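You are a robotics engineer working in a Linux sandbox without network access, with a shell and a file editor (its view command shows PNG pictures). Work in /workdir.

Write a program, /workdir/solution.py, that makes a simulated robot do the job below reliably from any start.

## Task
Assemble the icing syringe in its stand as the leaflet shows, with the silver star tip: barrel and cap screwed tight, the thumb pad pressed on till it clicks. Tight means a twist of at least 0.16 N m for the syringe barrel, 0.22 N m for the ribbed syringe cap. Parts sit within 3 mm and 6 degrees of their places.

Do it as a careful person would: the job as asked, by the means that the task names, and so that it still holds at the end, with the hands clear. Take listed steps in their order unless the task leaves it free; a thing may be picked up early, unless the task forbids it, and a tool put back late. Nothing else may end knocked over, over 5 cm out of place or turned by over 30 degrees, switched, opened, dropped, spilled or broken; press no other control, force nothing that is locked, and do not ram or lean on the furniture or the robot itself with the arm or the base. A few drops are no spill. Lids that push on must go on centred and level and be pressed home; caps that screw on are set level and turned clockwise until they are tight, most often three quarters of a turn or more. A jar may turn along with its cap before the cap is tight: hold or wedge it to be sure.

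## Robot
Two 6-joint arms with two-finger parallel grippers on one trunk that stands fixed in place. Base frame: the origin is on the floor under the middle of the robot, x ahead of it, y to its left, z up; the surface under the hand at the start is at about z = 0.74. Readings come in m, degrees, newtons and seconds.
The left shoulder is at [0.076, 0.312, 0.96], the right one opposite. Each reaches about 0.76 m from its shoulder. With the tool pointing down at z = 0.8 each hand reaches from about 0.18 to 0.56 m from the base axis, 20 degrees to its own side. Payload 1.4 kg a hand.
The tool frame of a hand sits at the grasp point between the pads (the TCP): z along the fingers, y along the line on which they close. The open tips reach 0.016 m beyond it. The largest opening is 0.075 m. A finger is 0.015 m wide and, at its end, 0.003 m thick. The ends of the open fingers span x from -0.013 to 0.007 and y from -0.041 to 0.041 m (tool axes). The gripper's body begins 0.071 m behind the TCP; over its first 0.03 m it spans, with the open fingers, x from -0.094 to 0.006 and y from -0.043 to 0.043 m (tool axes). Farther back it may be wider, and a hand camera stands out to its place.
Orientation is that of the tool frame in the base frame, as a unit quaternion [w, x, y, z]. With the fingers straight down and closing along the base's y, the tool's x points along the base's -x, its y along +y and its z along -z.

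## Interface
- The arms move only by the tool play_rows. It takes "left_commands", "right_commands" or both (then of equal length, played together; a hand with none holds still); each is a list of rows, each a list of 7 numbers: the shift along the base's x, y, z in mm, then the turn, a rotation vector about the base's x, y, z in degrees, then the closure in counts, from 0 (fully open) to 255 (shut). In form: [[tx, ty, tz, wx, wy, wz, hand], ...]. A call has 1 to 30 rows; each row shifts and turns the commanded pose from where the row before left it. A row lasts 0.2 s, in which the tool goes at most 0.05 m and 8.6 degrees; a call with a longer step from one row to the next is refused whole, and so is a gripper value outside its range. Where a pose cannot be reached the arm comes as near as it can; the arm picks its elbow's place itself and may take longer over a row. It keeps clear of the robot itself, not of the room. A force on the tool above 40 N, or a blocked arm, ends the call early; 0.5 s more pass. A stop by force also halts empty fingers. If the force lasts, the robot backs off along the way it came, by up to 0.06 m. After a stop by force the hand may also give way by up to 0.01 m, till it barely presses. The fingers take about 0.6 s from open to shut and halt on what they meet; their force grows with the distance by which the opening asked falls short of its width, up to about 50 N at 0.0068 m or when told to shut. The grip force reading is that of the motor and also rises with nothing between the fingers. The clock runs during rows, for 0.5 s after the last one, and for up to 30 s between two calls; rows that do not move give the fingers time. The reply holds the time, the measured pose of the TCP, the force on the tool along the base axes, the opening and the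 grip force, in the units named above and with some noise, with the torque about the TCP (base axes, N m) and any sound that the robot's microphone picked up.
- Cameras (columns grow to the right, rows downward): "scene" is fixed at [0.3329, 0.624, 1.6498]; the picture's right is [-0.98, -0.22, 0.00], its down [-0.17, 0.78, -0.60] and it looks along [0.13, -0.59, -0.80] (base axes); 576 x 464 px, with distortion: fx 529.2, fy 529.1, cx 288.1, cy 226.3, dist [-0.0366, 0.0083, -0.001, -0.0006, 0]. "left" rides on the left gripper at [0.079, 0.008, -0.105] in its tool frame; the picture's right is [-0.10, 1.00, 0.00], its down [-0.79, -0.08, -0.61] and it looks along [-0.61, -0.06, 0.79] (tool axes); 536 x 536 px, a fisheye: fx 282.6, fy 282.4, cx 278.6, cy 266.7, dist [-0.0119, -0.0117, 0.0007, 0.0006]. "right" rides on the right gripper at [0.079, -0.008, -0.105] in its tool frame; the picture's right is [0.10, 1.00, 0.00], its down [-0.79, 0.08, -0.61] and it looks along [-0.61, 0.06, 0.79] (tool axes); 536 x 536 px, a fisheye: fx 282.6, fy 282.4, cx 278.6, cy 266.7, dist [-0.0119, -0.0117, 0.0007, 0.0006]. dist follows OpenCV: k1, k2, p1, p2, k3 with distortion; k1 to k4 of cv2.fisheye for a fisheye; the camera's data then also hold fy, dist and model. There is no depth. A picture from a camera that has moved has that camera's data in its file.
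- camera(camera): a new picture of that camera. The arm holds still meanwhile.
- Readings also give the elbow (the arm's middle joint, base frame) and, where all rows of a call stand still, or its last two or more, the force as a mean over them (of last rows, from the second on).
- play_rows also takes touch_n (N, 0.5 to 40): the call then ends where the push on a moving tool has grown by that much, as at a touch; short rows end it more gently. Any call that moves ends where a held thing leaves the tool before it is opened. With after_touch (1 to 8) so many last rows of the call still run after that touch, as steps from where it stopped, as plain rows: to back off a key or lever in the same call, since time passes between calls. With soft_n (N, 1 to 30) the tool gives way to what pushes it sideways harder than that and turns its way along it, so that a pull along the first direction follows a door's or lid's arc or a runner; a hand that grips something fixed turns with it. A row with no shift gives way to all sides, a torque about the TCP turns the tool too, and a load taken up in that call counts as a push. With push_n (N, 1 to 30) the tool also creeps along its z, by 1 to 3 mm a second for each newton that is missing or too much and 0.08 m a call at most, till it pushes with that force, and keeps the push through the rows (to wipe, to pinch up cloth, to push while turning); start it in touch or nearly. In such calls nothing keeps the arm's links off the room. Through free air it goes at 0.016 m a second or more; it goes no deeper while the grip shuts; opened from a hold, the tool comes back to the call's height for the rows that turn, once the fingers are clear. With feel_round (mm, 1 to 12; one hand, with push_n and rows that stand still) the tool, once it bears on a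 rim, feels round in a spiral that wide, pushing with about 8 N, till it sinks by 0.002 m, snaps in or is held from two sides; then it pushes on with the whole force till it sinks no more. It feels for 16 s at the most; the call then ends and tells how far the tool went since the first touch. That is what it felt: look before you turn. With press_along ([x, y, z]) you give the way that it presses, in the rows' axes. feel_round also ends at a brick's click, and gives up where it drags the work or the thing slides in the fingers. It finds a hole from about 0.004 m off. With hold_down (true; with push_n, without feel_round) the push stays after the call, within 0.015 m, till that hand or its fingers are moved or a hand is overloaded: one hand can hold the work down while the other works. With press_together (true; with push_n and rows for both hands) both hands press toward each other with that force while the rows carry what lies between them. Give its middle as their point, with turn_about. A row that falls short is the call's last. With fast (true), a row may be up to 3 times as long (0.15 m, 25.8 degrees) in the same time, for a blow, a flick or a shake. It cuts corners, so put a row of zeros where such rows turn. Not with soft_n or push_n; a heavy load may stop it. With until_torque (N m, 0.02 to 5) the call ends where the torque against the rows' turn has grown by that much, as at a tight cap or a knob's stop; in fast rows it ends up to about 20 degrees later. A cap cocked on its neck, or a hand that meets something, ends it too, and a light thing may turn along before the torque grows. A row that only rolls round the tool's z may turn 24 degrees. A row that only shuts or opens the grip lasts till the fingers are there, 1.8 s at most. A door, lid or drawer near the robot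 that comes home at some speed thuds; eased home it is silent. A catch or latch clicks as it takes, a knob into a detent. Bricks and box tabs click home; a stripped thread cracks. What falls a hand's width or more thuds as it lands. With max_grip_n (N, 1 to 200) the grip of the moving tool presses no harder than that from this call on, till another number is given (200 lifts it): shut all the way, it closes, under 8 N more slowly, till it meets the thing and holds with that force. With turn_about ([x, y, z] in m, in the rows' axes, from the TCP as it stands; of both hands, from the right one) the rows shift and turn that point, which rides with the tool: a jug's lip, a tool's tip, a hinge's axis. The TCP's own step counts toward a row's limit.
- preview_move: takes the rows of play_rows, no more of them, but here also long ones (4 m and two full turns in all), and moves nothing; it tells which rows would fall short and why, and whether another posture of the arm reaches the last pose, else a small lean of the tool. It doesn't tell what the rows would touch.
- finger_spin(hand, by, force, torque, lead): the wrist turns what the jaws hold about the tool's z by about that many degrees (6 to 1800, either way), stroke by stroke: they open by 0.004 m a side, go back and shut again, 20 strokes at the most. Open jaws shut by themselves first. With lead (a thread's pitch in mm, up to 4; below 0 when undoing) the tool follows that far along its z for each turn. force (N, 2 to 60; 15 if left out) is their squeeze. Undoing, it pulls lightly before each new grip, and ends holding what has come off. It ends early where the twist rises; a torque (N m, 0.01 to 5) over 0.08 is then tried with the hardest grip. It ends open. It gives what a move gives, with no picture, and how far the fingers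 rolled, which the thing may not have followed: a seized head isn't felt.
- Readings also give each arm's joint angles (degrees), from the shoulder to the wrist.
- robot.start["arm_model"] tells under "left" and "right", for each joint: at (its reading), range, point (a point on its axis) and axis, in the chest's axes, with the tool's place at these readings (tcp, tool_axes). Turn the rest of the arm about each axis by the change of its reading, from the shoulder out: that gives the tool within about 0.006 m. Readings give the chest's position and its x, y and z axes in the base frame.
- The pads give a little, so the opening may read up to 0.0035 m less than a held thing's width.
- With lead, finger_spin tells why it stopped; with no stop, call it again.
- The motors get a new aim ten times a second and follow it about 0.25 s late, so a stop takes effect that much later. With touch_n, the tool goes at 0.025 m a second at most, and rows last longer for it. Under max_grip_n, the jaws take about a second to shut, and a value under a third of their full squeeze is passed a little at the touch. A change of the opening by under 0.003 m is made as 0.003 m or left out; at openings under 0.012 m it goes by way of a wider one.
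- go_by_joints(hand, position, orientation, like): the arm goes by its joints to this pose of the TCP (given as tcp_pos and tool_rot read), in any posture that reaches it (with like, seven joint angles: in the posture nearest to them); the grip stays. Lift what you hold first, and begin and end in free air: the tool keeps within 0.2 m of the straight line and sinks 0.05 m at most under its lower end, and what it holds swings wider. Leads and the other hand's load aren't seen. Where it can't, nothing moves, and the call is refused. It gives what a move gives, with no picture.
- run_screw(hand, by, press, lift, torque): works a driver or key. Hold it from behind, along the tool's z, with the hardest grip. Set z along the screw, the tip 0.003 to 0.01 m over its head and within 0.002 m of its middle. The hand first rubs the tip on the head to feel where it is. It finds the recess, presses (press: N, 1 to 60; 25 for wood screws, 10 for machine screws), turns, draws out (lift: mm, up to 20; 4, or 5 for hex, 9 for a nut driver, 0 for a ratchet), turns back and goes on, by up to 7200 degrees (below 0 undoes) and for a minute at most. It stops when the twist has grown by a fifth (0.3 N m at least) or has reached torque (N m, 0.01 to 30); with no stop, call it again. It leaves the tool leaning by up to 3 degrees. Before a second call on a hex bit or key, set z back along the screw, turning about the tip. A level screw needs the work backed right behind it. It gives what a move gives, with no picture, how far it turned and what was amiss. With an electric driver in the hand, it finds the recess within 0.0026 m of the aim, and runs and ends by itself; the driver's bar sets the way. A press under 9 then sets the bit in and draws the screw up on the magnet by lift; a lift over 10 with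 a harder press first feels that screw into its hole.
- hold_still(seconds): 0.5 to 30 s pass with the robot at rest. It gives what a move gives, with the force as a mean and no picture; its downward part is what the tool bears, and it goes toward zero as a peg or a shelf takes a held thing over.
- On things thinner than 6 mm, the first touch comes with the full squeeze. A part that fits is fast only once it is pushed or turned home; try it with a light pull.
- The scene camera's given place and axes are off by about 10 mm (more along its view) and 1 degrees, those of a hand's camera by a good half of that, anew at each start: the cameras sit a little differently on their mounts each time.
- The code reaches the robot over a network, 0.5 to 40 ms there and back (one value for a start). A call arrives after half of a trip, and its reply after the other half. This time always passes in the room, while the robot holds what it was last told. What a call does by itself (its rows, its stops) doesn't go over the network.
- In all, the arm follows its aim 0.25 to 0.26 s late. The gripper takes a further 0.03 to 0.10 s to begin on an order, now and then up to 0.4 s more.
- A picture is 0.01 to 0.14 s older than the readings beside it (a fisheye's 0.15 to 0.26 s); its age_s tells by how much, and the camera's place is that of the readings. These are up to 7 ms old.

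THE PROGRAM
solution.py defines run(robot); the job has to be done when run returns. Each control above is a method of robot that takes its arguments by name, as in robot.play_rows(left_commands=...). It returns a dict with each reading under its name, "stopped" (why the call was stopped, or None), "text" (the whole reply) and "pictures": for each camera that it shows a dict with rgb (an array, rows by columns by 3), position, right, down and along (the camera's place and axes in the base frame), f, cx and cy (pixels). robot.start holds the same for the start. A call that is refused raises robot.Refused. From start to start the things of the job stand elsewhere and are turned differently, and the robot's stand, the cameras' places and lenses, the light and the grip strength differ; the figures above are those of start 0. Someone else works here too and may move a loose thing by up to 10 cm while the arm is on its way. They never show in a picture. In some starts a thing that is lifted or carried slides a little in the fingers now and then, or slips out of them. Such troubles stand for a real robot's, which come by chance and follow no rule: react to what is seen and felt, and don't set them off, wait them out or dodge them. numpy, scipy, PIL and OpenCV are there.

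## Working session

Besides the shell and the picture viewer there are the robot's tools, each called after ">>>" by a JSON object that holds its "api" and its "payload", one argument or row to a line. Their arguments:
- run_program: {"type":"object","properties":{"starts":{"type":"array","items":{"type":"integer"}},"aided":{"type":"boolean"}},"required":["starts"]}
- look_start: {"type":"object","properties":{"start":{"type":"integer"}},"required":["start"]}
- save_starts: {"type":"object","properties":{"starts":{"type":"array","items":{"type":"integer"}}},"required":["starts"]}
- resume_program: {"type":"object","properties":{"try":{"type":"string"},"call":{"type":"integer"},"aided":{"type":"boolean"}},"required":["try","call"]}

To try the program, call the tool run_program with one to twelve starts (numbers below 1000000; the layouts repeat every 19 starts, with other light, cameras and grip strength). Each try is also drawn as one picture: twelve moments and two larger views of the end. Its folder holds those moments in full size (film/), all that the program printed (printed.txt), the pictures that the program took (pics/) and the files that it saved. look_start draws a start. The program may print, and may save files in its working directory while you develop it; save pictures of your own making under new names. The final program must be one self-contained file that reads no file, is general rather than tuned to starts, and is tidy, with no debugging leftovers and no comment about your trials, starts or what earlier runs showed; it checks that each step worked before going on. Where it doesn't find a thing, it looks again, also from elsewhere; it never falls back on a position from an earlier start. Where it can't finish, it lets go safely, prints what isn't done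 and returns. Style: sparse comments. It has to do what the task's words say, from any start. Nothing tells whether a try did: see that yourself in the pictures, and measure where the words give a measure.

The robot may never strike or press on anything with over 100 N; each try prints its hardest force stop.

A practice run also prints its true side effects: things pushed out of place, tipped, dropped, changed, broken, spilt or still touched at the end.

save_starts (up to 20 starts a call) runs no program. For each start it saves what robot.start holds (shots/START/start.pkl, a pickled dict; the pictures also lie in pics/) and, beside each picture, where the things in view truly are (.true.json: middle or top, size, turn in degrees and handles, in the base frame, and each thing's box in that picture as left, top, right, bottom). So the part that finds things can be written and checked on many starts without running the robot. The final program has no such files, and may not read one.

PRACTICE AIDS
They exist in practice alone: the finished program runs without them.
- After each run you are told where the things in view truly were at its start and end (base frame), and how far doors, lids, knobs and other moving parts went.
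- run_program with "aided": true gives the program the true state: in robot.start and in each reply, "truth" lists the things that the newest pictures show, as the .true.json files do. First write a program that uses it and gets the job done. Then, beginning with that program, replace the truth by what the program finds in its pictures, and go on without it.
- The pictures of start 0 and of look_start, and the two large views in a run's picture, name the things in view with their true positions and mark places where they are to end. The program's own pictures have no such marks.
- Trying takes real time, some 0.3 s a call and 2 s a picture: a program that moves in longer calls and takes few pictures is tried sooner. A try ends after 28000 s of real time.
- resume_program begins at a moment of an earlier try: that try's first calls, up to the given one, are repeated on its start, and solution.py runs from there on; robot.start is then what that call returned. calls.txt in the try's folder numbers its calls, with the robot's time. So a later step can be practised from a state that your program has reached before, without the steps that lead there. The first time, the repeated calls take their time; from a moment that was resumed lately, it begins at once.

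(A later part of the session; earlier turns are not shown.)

```bash
cd /workdir && ls && wc -l src/*.py
```

```text
__pycache__
board.pkl
bundle.pkl
dims.json
dv.py
ed.py
ex.py
kin.py
lg.sh
models.py
mont.py
off.py
ov.py
ovm.py
pics
pl.py
runs
rv.py
shots
sm.sh
sol_dev.py
solution.py
src
src_v1
src_v2
src_v3
src_v4
start0
sv.py
t1.py
t10.py
t11.py
t12.py
t13.py
t14.py
t15.py
t16.py
t17.py
t18.py
t19.py
t2.py
t20.py
t21.py
t22.py
t23.py
t24.py
t25.py
t3.py
t4.py
t5.py
t6.py
t7.py
t8.py
t9.py
t_board.py
t_bundle.py
t_dims.py
t_finger.py
t_show.py
truth.py
v
x.py
   207 src/arm.py
   156 src/belief.py
    71 src/chain.py
    98 src/devlog.py
   131 src/find.py
    95 src/geo.py
   200 src/grasp.py
    82 src/hand.py
   391 src/job.py
    26 src/lens.py
    50 src/parts.py
   101 src/route.py
   156 src/scene.py
   120 src/shape.py
   116 src/view.py
   182 src/work.py
  2182 total
```

```bash
cd /workdir && cat src/job.py
```

```text
from work import *

# Heights of a part's foot in the stand: once in place, where it first meets its mate, where it is clear of
# everything, and where the hand may let go of it. Then the share of its edges that shows once it is in place,
# and how far the fingers may lean from its axis.
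Seat = namedtuple('Seat', 'seat meet clear releases shows steepest', defaults=[0.4, 180])
SEATS = {'nose': Seat(0.056, 0.064, 0.081, [0.0565]),
         'tip': Seat(0.0418, 0.084, 0.1, [0.045, 0.05, 0.056, 0.062, 0.068], 0.55),
         'barrel': Seat(0.076, 0.086, 0.11, [0.085], 0.25, 1),
         'roll': Seat(0.095, 0.186, 0.202, [0.137, 0.142, 0.147, 0.153, 0.16]),
         'plunger': Seat(0.157, 0.187, 0.202, [0.161, 0.167, 0.173], 0.33),
         'grip': Seat(0.1683, 0.188, 0.253, [0.171, 0.175, 0.179]),
         'cap': Seat(0.1775, 0.218, 0.253, [0.1865], 0.4, 1),
         'pad': Seat(0.2345, 0.241, 0.255, [0.235], 0.4, 60)}
SCREWED, PITCH, CAP_TOP = ('barrel', 'cap'), 0.003, 0.1945
ATTEMPTS = 6
STOP = False
FINGERTIPS = np.array([0.004, 0, 0.015])


class Job(Worker):
    """The steps of the leaflet."""

    def __init__(self, robot):
        super().__init__(robot)
        self.stand, self.site, self.turn, self.fitter = self.scene['stand'], None, np.eye(3), self.scene.arms[1]

    def level(self, z, aside=(0, 0)):
        return self.stand.pose @ pose(self.turn, [*aside, z])

    def height(self, thing):
        return (inv(self.stand.pose) @ thing.pose)[2, 3]

    def tilt(self, thing):
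        return angle(thing.pose[:3, 2], self.stand.pose[:3, 2])

    def off_axis(self, thing):
        return norm(apply(inv(self.stand.pose), thing.centre)[:2])

    def goal(self, name):
        if name == 'stand':
            x = max(0.28, self.scene['board'].pose[0, 3] - 0.25)
            wish = x, np.sqrt(max(0.34 ** 2 - (x - 0.06) ** 2, 0.03)) - 0.3
            return Goal(pose(p=free_spots(self.scene, self.stand, [wish]))[None], 0.03)
        seat, turns = SEATS[name], spin(Z, rad(np.arange(0, 180, 15) if name == 'grip' else [0]))
        goal = Goal(self.stand.pose @ pose(turns, np.reshape(seat.releases, (-1, 1, 1)) * Z),
                    seat.clear - seat.releases[0], seat.steepest)
        if name == 'pad':
            left = self.scene.arms[0]
            T = self.stand.pose @ self.stem_grasp(left)
            goal.sides, goal.other_hand = ('right',), (apply(T, hand_skin(0.012)), link_points(left, left.solve(T)[0]))
        return goal

    def place_stand(self):
        """Stand it level within reach: the finished syringe is too tall to be worked on farther out."""
        for _ in range(4):
            if (self.site is not None and self.stand.parent is self.scene['board']
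                    and angle(self.stand.pose[:3, 2], Z) < 3 and norm(self.stand.pose[:3, 3] - self.site) < 0.025):
                return
            arm, T = self.bring(self.require(self.stand), self.goal('stand'))
            self.site = T[:3, 3]
            self.set_down(arm, T)
        raise Stuck('the stand does not stay where it is put')

    def fetch(self, name, regrip):
        """Bring a part over the stand. Gives the arm and the height at which to let go."""
        thing, seat = self.scene[name], SEATS[name]
        arm, T = self.bring(self.require(thing), self.goal(name), regrip)
        T = inv(self.stand.pose) @ T
        self.turn, release = T[:3, :3], T[2, 3]
        if T[2, 2] < 0:
            flip = pose(DOWN, thing.height * Z)
            thing.put(thing.pose @ flip, spread(0.7, 1), arm)
            self.turn, release = (T @ flip)[:3, :3], (T @ flip)[2, 3]
        if name == 'pad':
            self.park(arm)
            self.steady_plunger(self.scene.other(arm))
        if self.off_axis(thing) > 0.012 or self.height(thing) > seat.clear:
            T = self.tool_for(arm, self.level(seat.clear))
            self.travel(arm, T if arm.solve(T)[1] > 4 else max(T, tipped(arm, T, 8), key=lambda T: arm.solve(T)[1]))
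            self.look(arm, thing, self.stand)
        return arm, release

    def line_up(self, arm, T, height):
        """Hold the part just above pose T, so that the shoulder alone lands it there."""
        tool = self.tool_for(arm, T)
        q = arm.solve(tool)[0]
        q[1] += height / arm.motion_at(T[:3, 3], q)[2, 1]
        above = arm.links(q)[2]
        if abs(offset(arm.pose, above)[:3]).max() > 0.003:
            self.straight(arm, above, 0.004)
        arm.settle(above, (above @ inv(tool) @ T)[:3, 3], spread(np.array([150, 150, 400]) * height, np.array([1.3, 1.3, 0.7])), True)

    def enter(self, arm, z, aside):
        """Line the held part up and land it where it meets its mate, at height z."""
        thing = arm.held
        for height in (0.01, 0.004):
            self.line_up(arm, self.level(z, aside), height)
            if height > 0.005:
                self.look(arm, thing, self.stand)
        q, point = arm.q.copy(), thing.pose[:3, 3]
        note('  above', offset(self.level(z), thing.pose), tru(self.scene, thing.name))
        q[1] += (self.level(z - 0.003)[2, 3] - point[2]) / arm.motion_at(point)[2, 1]
        arm.go(arm.commands(q, np.eye(6)[1], np.r_[-1.5 * Z, 0, 0, 0], apply(inv(arm.pose), point)))
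        note('  landed', offset(self.level(z), thing.pose), tru(self.scene, thing.name))

    def lower(self, arm, poses, newtons=0):
        path = arm.solve(self.tool_for(arm, poses))[0]
        if not arm.follow(path, np.r_[-newtons * Z, 0, 0, 0], (inv(arm.pose) @ arm.held.pose)[:3, 3], rest=False):
            raise Stuck('the %s hand was stopped over the stand' % arm.side)

    def descend(self, arm, z):
        """Lower the held part in short steps, twisting it to and fro where it catches. Tells whether it got to height z."""
        thing, aim = arm.held, self.height(arm.held)
        while aim > z:
            aim = max(aim - 0.005, z)
            self.lower(arm, np.array([self.level(aim + 0.0025), self.level(aim)]))
            note('  lowered', aim, offset(self.level(aim), thing.pose), arm.force[2], tru(self.scene, thing.name))
            if self.height(thing) > aim + (0.0018 if thing.name == 'grip' else 0.0025):
                if thing.name in SCREWED and aim < z + 0.004:
                    return True
                if thing.name == 'barrel':
                    return False
                twists = pose(spin(Z, rad([7, 14, 20, 14, 7, 0, -7, -14, -20, -14, -7, 0])))
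                self.lower(arm, self.level(self.height(thing) - 0.002) @ twists, 1.5)
                self.look(arm, thing)
                note('  wriggled', offset(self.level(aim), thing.pose), tru(self.scene, thing.name))
                if self.height(thing) > aim + 0.0025 or self.tilt(thing) > 10:
                    return False
        return True

    def put_in(self, arm, release):
        thing, seat = arm.held, SEATS[arm.held.name]
        for aside in [(0, 0), (0, 0), *polygon(0.0012, 3), *polygon(0.002, 4, 1)]:
            self.enter(arm, seat.meet, aside)
            if self.descend(arm, release):
                arm.relax()
                self.look(arm, thing)
                if self.height(thing) < release + 0.0045 and self.tilt(thing) < 10:
                    return
            note('RETRY', thing.name, offset(self.level(release), thing.pose))
            thing.loosen(spread(1, 2))
            self.straight(arm, shifted(arm.pose, max(seat.meet + 0.012 - self.height(thing), 0.008) * Z), 0.004)
            self.look(arm, thing, self.stand)
            if self.tilt(thing) > 12:
                break
        raise Stuck('the %s does not go in' % thing.name)

    def leave(self, arm, thing, z):
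        """Let go of a part that is now in the stand."""
        self.let_go(arm)
        thing.put(self.level(z), spread(0.7, 1.5), self.stand)

    def shows(self, arm, thing):
        """Whether a picture shows the part in the stand, at whatever height."""
        seat, view = SEATS[thing.name], self.look(arm, self.stand)
        if thing.name not in view.sightings:
            return False
        self.scene.reconsider(arm, view, thing, [self.level(z) for z in (seat.seat, seat.releases[0], seat.meet)], spread(3, 6), 5)
        sighting, uv = view.sightings[thing.name], view.project(apply(thing.pose, thing.shape.skin[:600]))
        green = np.average(sample(view.cue('green'), uv), weights=sample(view.free, uv) + 1e-6)
        note('CHECK', thing.name, sighting.score, sighting.count, green, offset(self.level(seat.seat), thing.pose), tru(self.scene, thing.name))
        return sighting.count > 25 and sighting.score > seat.shows and (thing.name != 'roll' or green > 0.08)

    def shows_from_elsewhere(self, thing):
        for arm in self.scene.arms[::-1]:
            target = apply(self.level(SEATS[thing.name].seat), thing.height * Z)
            heading = target - arm.chain.base
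            R = leaning(deg(np.arctan2(heading[1], heading[0])), 25)
            with suppress(Stuck):
                self.park(self.scene.other(arm))
                self.travel(arm, pose(R, target - R @ [0, 0, 0.06]), 0.01)
                if self.shows(arm, thing):
                    return True
        return False

    def seek_in_stand(self, thing):
        """A part that is nowhere on the table may have dropped into its place."""
        thing.put(self.level(SEATS[thing.name].seat), spread(0.7, 1.5), self.stand)
        if thing.name in SCREWED or not self.shows_from_elsewhere(thing):
            thing.forget()

    def check(self, arm, thing):
        """See that a part sits in its place."""
        seat = SEATS[thing.name].seat
        if not self.shows(arm, thing) and not self.shows_from_elsewhere(thing):
            thing.forget()
            raise Stuck('the %s is not in the stand' % thing.name)
        if thing.name in SCREWED:
            thing.put(self.level(seat), spread(0.3, 0.5), self.stand)
        elif abs(self.height(thing) - seat) > 0.004 or self.tilt(thing) > 7:
            thing.put(thing.pose, spread(2, 3), self.scene['board'])
            raise Stuck('the %s does not sit in its place' % thing.name)

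    def turn_to(self, arm, roll, z, newtons=0):
        """Turn the hand about the stand's axis until its last joint is at the given angle. Gives the twist felt and the turn."""
        stand, by = self.stand.pose, roll - arm.q[5]
        for _ in range(3):
            t = np.linspace(0, 1, int(abs(by) / rad(6)) + 2)[1:]
            path = arm.solve(stand @ pose(spin(Z, by * t), np.outer(t, (z - self.hold[2, 3]) * Z)) @ self.hold)[0]
            by += roll - path[-1, 5]
        self.hold = inv(stand) @ arm.links(path[-1])[2]
        if not arm.follow(path, np.r_[-newtons * Z, 0, 0, 0], rest=not newtons):
            raise Stuck('the %s hand was stopped while turning' % arm.side)
        return arm.reply[arm.side + '_wrist_torque'][2], by

    def stroke(self, arm, seat):
        """Turn clockwise as far as the wrist goes, following the thread down. Tells whether the part got tight."""
        felt, turned, slips = [0], [0], False
        while arm.q[5] > rad(-100):
            step = rad(30 if self.turns < 2.85 and felt[-1] < 0.06 else np.clip(25 * (0.42 - felt[-1]), 4, 9))
            twist, by = self.turn_to(arm, max(arm.q[5] - step, rad(-108)), self.top - self.sunk(seat), 2.5)
            self.turns, self.twists = self.turns - by / 2 / np.pi, self.twists + [twist]
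            felt.append(twist - min(np.median(self.twists), 0.15))
            turned.append(turned[-1] - deg(by))
            note('  turned', self.turns, twist, offset(self.stand.pose @ self.hold, arm.pose), tru(self.scene, 'barrel' if seat.seat < 0.1 else 'cap'))
            earlier = np.interp(turned[-1] - 30, turned, felt)
            slips = earlier > 0.12 and felt[-1] < earlier + 0.03
            if felt[-1] > 0.34 or slips or norm(offset(self.stand.pose @ self.hold, arm.pose)[:2]) > 0.005:
                break
        return max(felt) > (0.28 if slips else 0.34)

    def sunk(self, seat):
        return min(PITCH * self.turns, seat.releases[0] - seat.seat)

    def start_thread(self, arm):
        """Give the held part a first turn, and see that this has drawn it onto the axis."""
        thing, seat, roll = arm.held, SEATS[arm.held.name], arm.q[5]
        self.hold = inv(self.stand.pose) @ self.tool_for(arm, self.level(seat.releases[0]))
        self.top, self.turns, self.twists = self.hold[2, 3], 0, []
        self.stroke(arm, seat)
        arm.relax()
        self.look(arm, thing)
        note('THREAD', offset(self.level(seat.releases[0]), thing.pose), tru(self.scene, thing.name))
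        if self.off_axis(thing) > 0.004 or self.height(thing) > seat.releases[0] + 0.003:
            self.turn_to(arm, roll, self.top + 0.001)
            raise Stuck('the %s does not take the thread' % thing.name)

    def screw(self, thing):
        """Turn a part on, stroke by stroke, until the twist shows that it is tight."""
        arm, seat, tight = self.fitter, SEATS[thing.name], False
        while not tight:
            if self.turns > 5.5:
                raise Stuck('the %s does not get tight' % thing.name)
            self.hold = pose(align(self.hold[:3, 2], -Z) @ self.hold[:3, :3], self.hold[2, 3] * Z)
            if norm(offset(arm.pose, self.stand.pose @ self.hold)[:3]) > 0.015:
                arm.set_gap(arm.width + PLAY)
                self.travel(arm, self.stand.pose @ self.hold @ BACK)
                self.look(arm, self.stand)
                self.straight(arm, self.stand.pose @ self.hold, 0.005)
            self.turn_to(arm, rad(108), self.hold[2, 3])
            self.look(arm, self.stand, thing)
            note('  regrip', offset(self.stand.pose @ self.hold, arm.pose), tru(self.scene, thing.name))
            arm.set_gap(0, 20 if self.turns < 2 else 45)
            if abs(arm.gap - 2 * thing.shape.box[1, 0]) > 0.007:
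                raise Stuck('the fingers did not get hold of the %s' % thing.name)
            tight = self.stroke(arm, seat)
            self.leave(arm, thing, seat.seat if tight else seat.releases[0] - self.sunk(seat))
        if self.turns < 2.4:
            raise Stuck('the %s jams on its thread' % thing.name)
        note('TIGHT', thing.name, self.turns, self.twists[-1], np.median(self.twists))

    def stem_grasp(self, arm):
        """The tool's pose, in the stand's frame, for gripping the stem from the side with the fingers on the cap."""
        heading, lean = grid(np.arange(0, 360, 5), [72, 78, 84]).T
        R = leaning(heading, lean)
        G = pose(R, np.outer(CAP_TOP - R[:, 2] @ [0.007, 0, 0.0155], Z) - 0.005 * R[:, :, 2] * [1, 1, 0])
        room = Room(self.scene, arm, [self.scene[name] for name in ('plunger', 'cap', 'pad')], False)
        T, gap = self.stand.pose @ G, 0.012 + PLAY
        cost, (i,) = cheapest(room, T, gap, effort(room, T, gap, 0.01) + (84 - lean) / 50)
        if cost >= NEVER:
            raise Stuck('the stem of the plunger is out of reach')
        return G[i]

    def steady_plunger(self, arm):
        """Hold the stem with the fingers resting on the cap, so that no push reaches the roll."""
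        G = self.stem_grasp(arm)
        at = lambda back, up: shifted(self.stand.pose @ G @ pose(p=-back * Z), up * Z)
        arm.set_gap(0.012 + PLAY)
        self.travel(arm, at(0.045, 0.005))
        for back in (0.02, 0):
            sightings = self.look(arm).sightings
            if not any(sightings[name].score > 0.35 for name in ('barrel', 'grip', 'cap') if name in sightings):
                raise Stuck('the syringe is not where it was')
            self.straight(arm, at(back, 0.005), 0.005)
        self.look(arm)
        arm.settle(at(0, 0.003), at(0, 0.003)[:3, 3], spread(np.array([1.5, 1.5, 2]), 2))
        arm.follow(arm.line(at(0, -0.002), 0.003)[0], np.r_[-0.5 * Z, 0, 0, 0], rest=False)
        note('  on cap', offset(at(0, 0), arm.pose), arm.force, tru(self.scene, 'plunger'))
        arm.set_gap(0, 50)
        note('  stem', arm.gap, offset(at(0, 0), arm.pose), tru(self.scene, 'plunger'))
        if not 0.007 < arm.gap < 0.015:
            raise Stuck('the fingers did not get hold of the stem')

    def press(self, arm, pad):
        """Press the pad on with the shut fingertips, harder and harder until it clicks."""
        arm.set_gap(0, 10)
        d = pad.centre - arm.chain.base
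        R = leaning(deg(np.arctan2(d[1], d[0])), 10)
        at = lambda up: pose(R, apply(pad.pose, pad.height * Z) + up * Z - R @ FINGERTIPS)
        self.travel(arm, at(0.02))
        self.look(arm, pad)
        self.straight(arm, at(0.004))
        arm.settle(at(0.004), apply(at(0.004), FINGERTIPS), spread(np.array([1.5, 1.5, 2]), 3))
        for newtons in (0, 5, 10, 15, 19, 23, 27, 30):
            done = arm.follow(arm.line(at(-0.001))[0], np.r_[-newtons * Z, 0, 0, 0], FINGERTIPS, rest=False)
            note('  press', newtons, offset(at(0), arm.pose), arm.force.tolist(), tru(self.scene, 'pad', 'plunger'))
            if arm.clicked or not done:
                break
        self.straight(arm, at(0.025))
        if not arm.clicked:
            raise Stuck('the pad did not click')

    def fit(self, name, regrip):
        """Do one step of the leaflet, or what is left of it."""
        thing = self.scene[name]
        if thing.parent is not self.stand:
            arm, release = self.fetch(name, regrip)
            arm.clicked = False
            self.put_in(arm, release)
            if name in SCREWED:
                self.start_thread(arm)
            self.leave(arm, thing, release - self.sunk(SEATS[name]) if name in SCREWED else SEATS[name].seat)
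            self.fitter = arm
        if name in SCREWED:
            self.screw(thing)
        if norm(self.fitter.pose[:2, 3] - self.stand.pose[:2, 3]) < 0.03:
            self.withdraw(self.fitter)
        self.check(self.fitter, thing)
        if name == 'pad':
            left, right = self.scene.arms
            if not right.clicked:
                if not left.gripping:
                    self.park(right)
                    self.steady_plunger(left)
                self.press(right, thing)
            self.let_go(left)
            self.withdraw(left)

    def clear_hands(self):
        """Get the hands away from the work, keeping hold of any loose part."""
        for arm in self.scene.arms[::-1]:
            arm.relax()
            if arm.held and arm.gap < arm.width - 0.004:
                arm.held.forget()
                arm.held = None
            with suppress(Stuck):
                if arm.held:
                    thing = arm.held
                    inside = thing.name in SEATS and self.off_axis(thing) < 0.03
                    rise = SEATS[thing.name].clear + 0.004 - self.height(thing) if inside else 0.03
                    self.lift(arm, max(rise, 0.005))
                else:
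                    self.let_go(arm)
                    self.withdraw(arm)

    def do(self, name):
        """Try a step until it is done, looking at everything afresh after each mishap."""
        for attempt in range(ATTEMPTS):
            try:
                if not self.surveys or attempt and self.stand.parent not in self.scene.arms:
                    self.survey()
                self.place_stand()
                if not self.scene[name].known:
                    self.seek_in_stand(self.scene[name])
                return self.fit(name, attempt % 3 == 2)
            except Stuck as trouble:
                note('STUCK', trouble)
                if STOP: raise
                self.clear_hands()
                if attempt == ATTEMPTS - 1:
                    raise

    def finish(self):
        for arm in self.scene.arms:
            with suppress(Stuck):
                if arm.held:
                    self.put_away(arm)
            with suppress(Stuck):
                self.park(arm)


def run(robot):
    job, to_do = Job(robot), list(SEATS)
    try:
        while to_do:
            job.do(to_do[0])
            to_do.pop(0)
    except Stuck as trouble:
        print('Not done: %s (%s).' % (', '.join(to_do), trouble))
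    job.finish()
```

```bash
cd /workdir && cat src/work.py src/grasp.py
```

```text
from scene import *
from grasp import *

SURVEY = np.array([(0.47, 0.5, 0.93, 12), (0.48, 0.3, 0.93, 12), (0.47, 0.08, 0.93, 12), (0.33, 0.12, 0.94, 0),
                   (0.27, 0.43, 0.97, 0)])
ELSEWHERE = np.array([(0, 0, 0, 0), (-0.04, 0.09, -0.01, -8), (0.04, -0.03, -0.02, 12)])
SQUEEZE = {'roll': 4, 'stand': 50, 'grip': 45}
FAINT = {'barrel': 0.65, 'tip': 0.75, 'stand': 0.75}


class Worker:
    """Looks for parts, picks them up and puts them down."""

    def __init__(self, robot):
        self.scene, self.surveys = Scene(robot), 0

    def look(self, arm, *things, doubt=False):
        """Take a picture. The given things have to show where they are believed to be, or close by."""
        scene = self.scene
        if arm.held:
            arm.held.loosen(spread(0.4, 2) if arm.heavy else spread(0.15, 0.4))
        for thing in scene.things.values():
            if thing.name in RESTS and thing.parent is scene['board']:
                rolls = abs(thing.pose[2, 2]) < 0.7
                thing.loosen(spread(np.array([0.6, 0.6, 0.1]), 0.7) if rolls else spread(0.05, 0.05))
        view = scene.see(arm, scene.prepare(arm, arm.picture()))
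        for thing in things:
            if thing.name in view.sightings and view.sightings[thing.name].count > 8:
                share = lambda: view.sightings[thing.name].score / FAINT.get(thing.name, 1)
                if share() < (0.9 if thing is arm.held else 0.7):
                    scene.reconsider(arm, view, thing, scene.nearby(view, thing), scene.freedom(thing), 10)
                if share() < 0.5 and thing is arm.held:
                    scene.reconsider(arm, view, thing, scene.nearby(view, thing, 100), scene.freedom(thing), 10)
                if share() < 0.9 and thing is arm.held and thing.name == 'barrel':
                    scene.reconsider(arm, view, thing, rivals(thing, thing.pose)[1:3], scene.freedom(thing))
                if thing.name in (*PIVOTS, 'stand') and (doubt or share() < 0.7 and thing is arm.held and thing.colour != 'odd'):
                    scene.reconsider(arm, view, thing, [thing.pose], spread(3, 5))
                    scene.reconsider(arm, view, thing, rivals(thing, thing.pose)[1:], spread(3, 5))
                note('   watch', thing.name, share(), view.sightings[thing.name].count)
                if share() < 0.3:
                    raise Stuck('the %s is not where it was' % thing.name)
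        return view

    def travel(self, arm, T, least=-0.005):
        if arm.gripping and not arm.held:
            self.let_go(arm)
            self.withdraw(arm)
        (q, slack), room = arm.solve(T), Room(self.scene, arm)
        if slack < 0 or room.clearance(q[None])[0] < least:
            raise Stuck('the %s hand cannot get to where it is needed' % arm.side)
        if abs(q - arm.q).max() > rad(1.5) and not arm.follow(room.route(q)):
            raise Stuck('the %s arm was stopped on its way' % arm.side)

    def hover(self, arm, x, y, z, lean):
        p = np.array([x, y * arm.sign, z])
        d = p - arm.chain.base
        self.travel(arm, pose(leaning(0.5 * deg(np.arctan2(d[1], d[0])), lean), p), 0.015)

    def park(self, arm):
        self.hover(arm, *SURVEY[-1])

    def straight(self, arm, T, step=0.008):
        path, slack = arm.line(T, step)
        if slack < -1 or not arm.follow(path):
            raise Stuck('the %s arm cannot go straight on' % arm.side)

    def lift(self, arm, height):
        T = shifted(arm.pose, height * Z)
        self.straight(arm, T if arm.solve(T)[1] > 2 else tipped(arm, T, 8), 0.005)

    def withdraw(self, arm):
        """Back the hand off along its fingers, and farther if it still straddles something tall."""
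        backs = arm.pose @ pose(p=np.outer(np.arange(0.005, 0.09 if arm.pose[2, 2] < -0.7 else 0.05, 0.01), -Z))
        backs = backs[np.minimum.accumulate(arm.solve(backs)[1]) > 0]
        if len(backs):
            clear = Room(self.scene, arm).around(backs, 0) > 0.012
            clear[:4], clear[-1] = False, True
            self.straight(arm, backs[np.argmax(clear)])

    def survey(self):
        """Look over the whole table, from other places each time, and find the loose parts."""
        views, shift = [], ELSEWHERE[self.surveys % len(ELSEWHERE)]
        self.surveys += 1
        for arm in self.scene.arms:
            self.park(arm)
        for arm in self.scene.arms:
            for stop in SURVEY[:-1] + shift:
                with suppress(Stuck):
                    self.hover(arm, *stop)
                    views.append(self.look(arm))
            self.park(arm)
            views.append(self.look(arm))
        self.scene.locate(views)

    def pick(self, thing, arm, G, width):
        """Take a part up. Gives False if from close by it turns out to lie otherwise than was thought."""
        arm.set_gap(width + PLAY)
        self.park(self.scene.other(arm))
        planned = thing.pose @ G
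        self.travel(arm, planned @ BACK)
        self.look(arm, thing, doubt=True)
        for back in (0.015, 0):
            moved = offset(planned, thing.pose @ G)
            if norm(moved[:3]) > 0.012 or norm(moved[3:]) > rad(12):
                note('MOVED', moved)
                self.withdraw(arm)
                return False
            self.straight(arm, thing.pose @ G @ pose(p=-back * Z), 0.004 + 0.25 * back)
            self.look(arm, thing)
        arm.settle(thing.pose @ G, (thing.pose @ G)[:3, 3], spread(np.array([1.5, 1.5, 1.2]), 2))
        note('  settled', offset(thing.pose @ G, arm.pose))
        arm.set_gap(0, SQUEEZE.get(thing.name, 25))
        note('  gap', arm.gap, width, arm.reply[arm.side + '_grasp_force'])
        if not -0.0055 - 0.004 * (thing.name == 'roll') < arm.gap - width < 0.004:
            arm.set_gap(max(width, arm.gap) + PLAY)
            raise Stuck('the fingers did not get hold of the %s' % thing.name)
        self.scene.attach(thing, arm, G)
        arm.width = arm.gap
        rested = thing.centre[2]
        for inward in (0, 0, 0.02, 0.03, 0.04):
            nearer = inward * unit((arm.chain.base - thing.centre) * [1, 1, 0])
            self.straight(arm, shifted(arm.pose, 0.03 * Z + nearer))
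            self.look(arm, thing)
            note('  in hand', offset(inv(G), inv(arm.pose) @ thing.pose), 'gap', arm.gap, 'up', thing.centre[2] - rested)
            if thing.centre[2] > rested + 0.02:
                return True
        raise Stuck('the %s does not come up' % thing.name)

    def tool_for(self, arm, T):
        return T @ inv(arm.held.pose) @ arm.pose

    def set_down(self, arm, T):
        thing = arm.held
        self.travel(arm, self.tool_for(arm, shifted(T, 0.03 * Z)))
        self.look(arm, thing)
        self.straight(arm, self.tool_for(arm, shifted(T, 0.006 * Z)))
        self.look(arm, thing)
        self.straight(arm, self.tool_for(arm, shifted(T, -(0.009 if arm.heavy else 0.003) * Z)), 0.003)
        note('  down', offset(T, thing.pose))
        self.let_go(arm)
        self.scene.lay(thing, thing.pose, spread(2, 3))
        self.withdraw(arm)
        self.look(arm, thing)
        note('  left', offset(T, thing.pose))

    def put_away(self, arm):
        """Lay what the hand holds on the nearest free spot."""
        thing = arm.held
        spot, = free_spots(self.scene, thing, [thing.centre[:2]])
        self.set_down(arm, shifted(thing.pose, spot - [*thing.centre[:2], apply(thing.pose, thing.shape.P)[:, 2].min()]))

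    def let_go(self, arm):
        if arm.held:
            arm.held.put(arm.held.pose, spread(2, 3), self.scene['board'])
        arm.held = None
        self.scene.belief.fade(arm.sag, 0, NONE)
        arm.relax()
        arm.set_gap(arm.gap + PLAY + 0.002)

    @staticmethod
    def require(thing):
        if not thing.known:
            raise Stuck('the %s was not found' % thing.name)
        return thing

    def bring(self, thing, goal, regrip=False):
        """Get the part into a hand that can take it to the goal. Gives the arm and the part's pose there."""
        plan = Plan(self.scene, thing, goal)
        for _ in range(8):
            arm = thing.parent
            if arm not in self.scene.arms:
                arm, G, width = plan.pick()
                note('pick', thing.name, arm.side, plan.cost, 'beta', angle(G[:3, 2], -Z), apply(G, [0, 0, 0]))
                regrip = False
                if not self.pick(thing, arm, G, width):
                    continue
            T, final = plan.place(arm, regrip)
            note('place', final, plan.cost)
            if final:
                return arm, T
            self.set_down(arm, T)
        raise Stuck('no useful grip on the %s was found' % thing.name)
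from route import *

# Where a part can be held: half width, lower and upper end (mm), and the turns about its axis.
BANDS = {'stand': [(32.1, 52, 64, [0])],
         'nose': [(20, 0, 19.7, [30]), (16.7, 19.7, 29.9, [0, 20, 40])],
         'tip': [(12, 44.1, 53, [0]), (9, 28, 44, [0])],
         'barrel': [(22, 0, 92, [0]), (19.4, 92.3, 112, [0])],
         'roll': [(16, 4, 58, [0])],
         'plunger': [(6, 9, 76, [0])],
         'grip': [(25.5, 0, 9, [-45, -30, -15, 0, 15, 30, 45])],
         'cap': [(24.5, 0, 17, [0])],
         'pad': [(16, 10.2, 19.9, [0]), (8.8, 0, 6, [0])]}
FOLD = {'nose': 6, 'grip': 2}
PLAY, BACK, NEVER = 0.014, pose(p=[0, 0, -0.045]), 99.0


def likenesses(thing):
    """The turns that leave a part looking the same."""
    fold = FOLD.get(thing.name, 24)
    turns = pose(spin(Z, np.arange(fold) * 2 * np.pi / fold))
    return np.r_[turns, turns @ pose(DOWN, thing.height * Z)] if thing.name == 'roll' else turns


def grasps(thing):
    """Poses of the tool in the part's frame, with the width held and a cost for how insecure the hold is."""
    found = []
    for r, z0, z1, turns in BANDS[thing.name]:
        heights = np.linspace(z0 + 2, z1 - 1, int(np.clip((z1 - z0) / 9, 3, 8)))
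        lean, h, depth, turn = grid(np.arange(-180, 180, 12), heights, (3, 10, 13)[:2 + (z1 - z0 < 12)], turns).T
        R = leaning(turn, lean)
        G = pose(R, (np.outer(h, Z) - depth[:, None] * R[:, :, 2]) / 1000)
        x, _, z = apply(inv(G), np.outer(np.linspace(z0, z1, 60), Z) / 1000).T * 1000
        hold = np.clip(np.minimum.reduce([7 - x, 15.5 - z, 0.7 * (x - z + 19), z + 25]), 0, 6).mean(0) * (z1 - z0)
        P, width = apply(inv(G), thing.shape.skin[:500]), np.full(len(G), r / 500)
        wide = abs(P[..., 1]) > r / 1000 + 0.001
        clear = np.where(wide, hand_distance(P, r / 500) - 0.003, hand_distance(P, 1) - 0.012).min(1) > 0
        cost = 10 / (hold + 1e-3) + 3 * abs(h / 1000 - thing.middle[2])
        found.append([v[clear & (hold > 9)] for v in (G, width, cost)])
    return [np.concatenate(v) for v in zip(*found)]


def tipped(arm, T, degrees):
    """Tool poses with the fingers leaning farther away from the shoulder, which lets the hand go higher."""
    out = unit((T[..., :3, 3] - arm.chain.base) * [1, 1, 0])
    return pose(rot(np.cross(out, Z) * rad(degrees)) @ T[..., :3, :3], T[..., :3, 3])


def effort(room, T, gap, rise, fine=0.7, margin=0.0):
    """A cost for having the tool at each pose, leaving other things aside. It must be able to back off and to rise."""
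    arm, cost = room.arm, np.full(T.shape[:-2], NEVER)
    ok = T[..., 2, 3] - 0.11 * T[..., 2, 2] > TABLE + 0.04
    q, slack = arm.solve(T[ok])
    ok[ok] = slack > 2
    T, q, gap = T[ok], q[slack > 2], np.broadcast_to(gap, ok.shape)[ok]
    if len(T):
        raised = [shifted(T, min(rise, 0.045) * Z), shifted(T, rise * Z), tipped(arm, shifted(T, rise * Z), 8), T @ BACK]
        low, high, leant, back = arm.solve(np.array(raised))[1]
        slack = np.minimum.reduce([slack[slack > 2] - 1, low, np.maximum(high, leant - 2), back + 3])
        shut, wide = hand_corners(0), hand_corners(1) - hand_corners(0)
        tips, body = (room.height(apply(T, shut[part] + wide[part] * gap[:, None, None])) - margin
                      for part in (slice(22), slice(22, None)))
        sloping = deg(np.arccos(np.clip(-T[:, 2, 2], -1, 1))) / 90
        cost[ok] = np.where((slack > 1 + 1500 * margin) & (tips > 0.001) & (body > 0.004),
                            1.5 / (abs(slack) + 1) + 0.0004 / (abs(tips) + 0.0005) + 0.003 / (abs(body) + 0.001)
                            + 0.6 * sloping ** 2 + 0.25 * q[:, 4] ** 2 + 0.02 * q[:, 5] ** 2
                            + fine * np.minimum(q[:, 2] - 0.1, 0) ** 2, NEVER)
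    return cost


def crowding(room, T, gap, margin=0.0):
    """A cost for how near the hand comes to other things at each pose: shut, open, and on its way there."""
    gap = np.reshape(gap, (-1, 1))
    near = [room.around(T @ pose(p=[0, 0, -back]), gap) - back / 12 for back in (0, 0.02, 0.045)]
    near += [room.around(T, gap - PLAY), room.tree.query(link_points(room.arm, room.arm.solve(T)[0]))[0].min(1) - 0.05]
    near = np.min(near, 0) - margin
    return np.where(near > 0.001, 0.003 / (abs(near) + 0.001), NEVER)


def cheapest(room, T, gap, cost):
    """The cost and index of the best pose once other things are counted in."""
    T, gap, order = T.reshape(-1, 4, 4), np.broadcast_to(gap, cost.shape).ravel(), np.argsort(cost, axis=None)
    best = NEVER, 0
    for i in range(0, min(len(order), 3600), 60):
        some = order[i:i + 60]
        if cost.flat[some[0]] + 0.05 > best[0]:
            break
        total = cost.flat[some] + crowding(room, T[some], gap[some])
        best = min(best, (total.min(), some[np.argmin(total)]))
    return best[0], np.unravel_index(best[1], cost.shape)


class Goal:
    """Poses in which a part may be let go: rows of equally good ones, each row higher and worse than the one before."""

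    def __init__(self, poses, rise, steepest=180, sides=('left', 'right'), other_hand=None):
        self.poses, self.rise, self.steepest, self.sides, self.other_hand = poses, rise, steepest, sides, other_hand


class Plan:
    """How to get a part from where it is to its goal, with fresh grips on the way if need be."""
    LYING = {'tip': 82, 'plunger': 99, 'barrel': 90, 'roll': 90, 'pad': 96, 'cap': 90, 'nose': 90}
    REGRIP, MARGIN = 1.0, 0.0012

    def __init__(self, scene, thing, goal):
        self.scene, self.thing, self.goal = scene, thing, goal
        self.rooms = {arm: Room(scene, arm, [thing], False) for arm in scene.arms}
        self.G, self.width, self.insecure = grasps(thing)
        self.turns = likenesses(thing)
        self.value = {arm: self.to_goal(arm, self.G, self.width, self.MARGIN)[0] + self.insecure for arm in scene.arms}
        self.direct, self.stops = min(value.min() for value in self.value.values()), None

    def tools(self, poses, G):
        return (np.reshape(poses, (-1, 1, 1, 4, 4)) @ self.turns) @ G[:, None]

    def to_goal(self, arm, G, width, margin):
        """The cost of reaching the goal with each grasp, and the tool's pose there."""
        goal, value, best = self.goal, np.full(len(G), NEVER), G.copy()
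        room = Room(self.scene, arm, [self.thing], False)
        if goal.other_hand:
            room.add(*goal.other_hand)
        usable = np.flatnonzero((angle(G[:, :3, 2], -Z) <= goal.steepest + (0 if margin else 7)) & (arm.side in goal.sides))
        end_on = abs(unit((G @ arm.mount)[:, :3, 3] - self.thing.middle)[:, 2])
        blind = ramp(end_on, 0.91, 0.95) * (3 if margin else 1)
        for poses in goal.poses[:len(goal.poses) * len(usable)]:
            higher = poses[0, 2, 3] - goal.poses[0, 0, 2, 3]
            T = np.swapaxes(self.tools(poses, G[usable]), 0, 1).reshape(len(usable), -1, 4, 4)
            cost = 1.5 * effort(room, T, width[usable, None] + PLAY, goal.rise - higher, 1.5, margin) + 30 * higher
            cost += blind[usable, None]
            for k in np.argsort(cost, 1).T[:24 if goal.other_hand or not margin else 2]:
                i = np.flatnonzero(cost[np.arange(len(k)), k] + 0.1 < value[usable])
                if len(i):
                    total = cost[i, k[i]] + crowding(room, T[i, k[i]], width[usable[i]] + PLAY, margin)
                    i, total = (v[total < value[usable[i]]] for v in (i, total))
                    value[usable[i]], best[usable[i]] = total, T[i, k[i]]
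        return value, best

    def find_stops(self):
        """Poses in which the part could be put down, and what it costs to go on from each."""
        name, poses, extra = self.thing.name, [], []
        rests = [(0, a) for a in range(0, 360 // FOLD.get(name, 24), 15)] * (name != 'tip')
        rests += [(self.LYING[name], a) for a in range(0, 360, 30)] if name in self.LYING else []
        for spot in free_spots(self.scene, self.thing):
            for tilt, turn in rests:
                R = spin(Z, rad(turn)) @ spin(Y, rad(tilt))
                poses.append(pose(R, spot - [*(R @ self.thing.middle)[:2], (self.thing.shape.P @ R[2]).min()]))
                extra.append(self.REGRIP + tilt / 100)
        self.stops = np.array(poses)
        T = self.tools(self.stops, self.G)
        visits = {arm: effort(room, T, self.width[:, None] + PLAY, 0.03, margin=self.MARGIN).min(2) + 0.1
                  for arm, room in self.rooms.items()}
        for _ in range(3):
            self.onward = extra + np.min([(visits[arm] + self.value[arm]).min(1) for arm in visits], 0)
            for arm in visits:
                self.value[arm] = np.minimum(self.value[arm], (visits[arm].T + self.onward).min(1) + self.insecure)

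    def pick(self):
        """The arm, grasp and width for taking the part up."""
        T, options = self.tools(self.thing.pose, self.G)[0], []
        for arm, room in self.rooms.items():
            gap = self.width[:, None] + PLAY
            cost, (c, k) = cheapest(room, T, gap, effort(room, T, gap, 0.03) + self.value[arm][:, None])
            strain = 20 * max(norm((self.thing.centre - arm.chain.base)[:2]) - 0.54, 0) * (self.thing.name == 'stand')
            options.append((cost + strain, arm, self.turns[k] @ self.G[c], self.width[c]))
        self.cost, *best = min(options, key=lambda o: o[0])
        if self.cost > self.direct + self.REGRIP + 1 and self.stops is None:
            self.find_stops()
            return self.pick()
        if self.cost >= NEVER:
            raise Stuck('there is no way to take the %s' % self.thing.name)
        return best

    def place(self, arm, regrip=False):
        """Where to take the part as it is now held, and whether that is its goal."""
        G, room, width = (inv(self.thing.pose) @ arm.pose)[None], self.rooms[arm], np.array([arm.gap + 0.001])
        (cost,), (T,) = self.to_goal(arm, G, width, 0)
        cost += 20 * regrip
        options = [(cost, T @ inv(G[0]), True)]
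        if cost > self.direct + self.REGRIP + 1:
            if self.stops is None:
                self.find_stops()
            T = self.tools(self.stops, G)
            cost, (i, _, k) = cheapest(room, T, width + PLAY, effort(room, T, width + PLAY, 0.03) + self.onward[:, None, None])
            options.append((cost + 0.5, self.stops[i] @ self.turns[k], False))
        self.cost, *best = min(options, key=lambda o: o[0])
        if self.cost >= NEVER:
            raise Stuck('there is nowhere to take the %s' % self.thing.name)
        return best


def free_spots(scene, thing, wishes=((0.33, 0.12), (0.34, -0.24), (0.34, 0.3), (0.44, 0.04))):
    """For each wish, the nearest level spot with room around it."""
    board, size = scene['board'].pose[:3, 3], min(thing.size, 0.06)
    spots = grid(np.arange(max(0.27, board[0] - 0.31 + size), 0.56, 0.01), np.arange(-0.45, 0.45, 0.01), [TABLE])
    beside = (abs(spots - board)[:, :2] - scene['board'].shape.box[1, :2]).max(1)
    spots[beside < 0, 2] = BOARD
    others = [apply(t.pose, t.shape.skin[:200]) for t in scene.things.values()
              if t.known and thing not in (t, t.parent) and t.name not in ('table', 'board')]
    room = cKDTree(np.concatenate(others)[:, :2]).query(spots[:, :2])[0] - size
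    cramped = 3 * np.maximum(0.06 - room, 0) + 9 * ((abs(beside) < size + 0.008) | (room < 0.02))
    return [spots[np.argmin(norm(spots[:, :2] - wish, axis=1) + cramped)] for wish in wishes]
```

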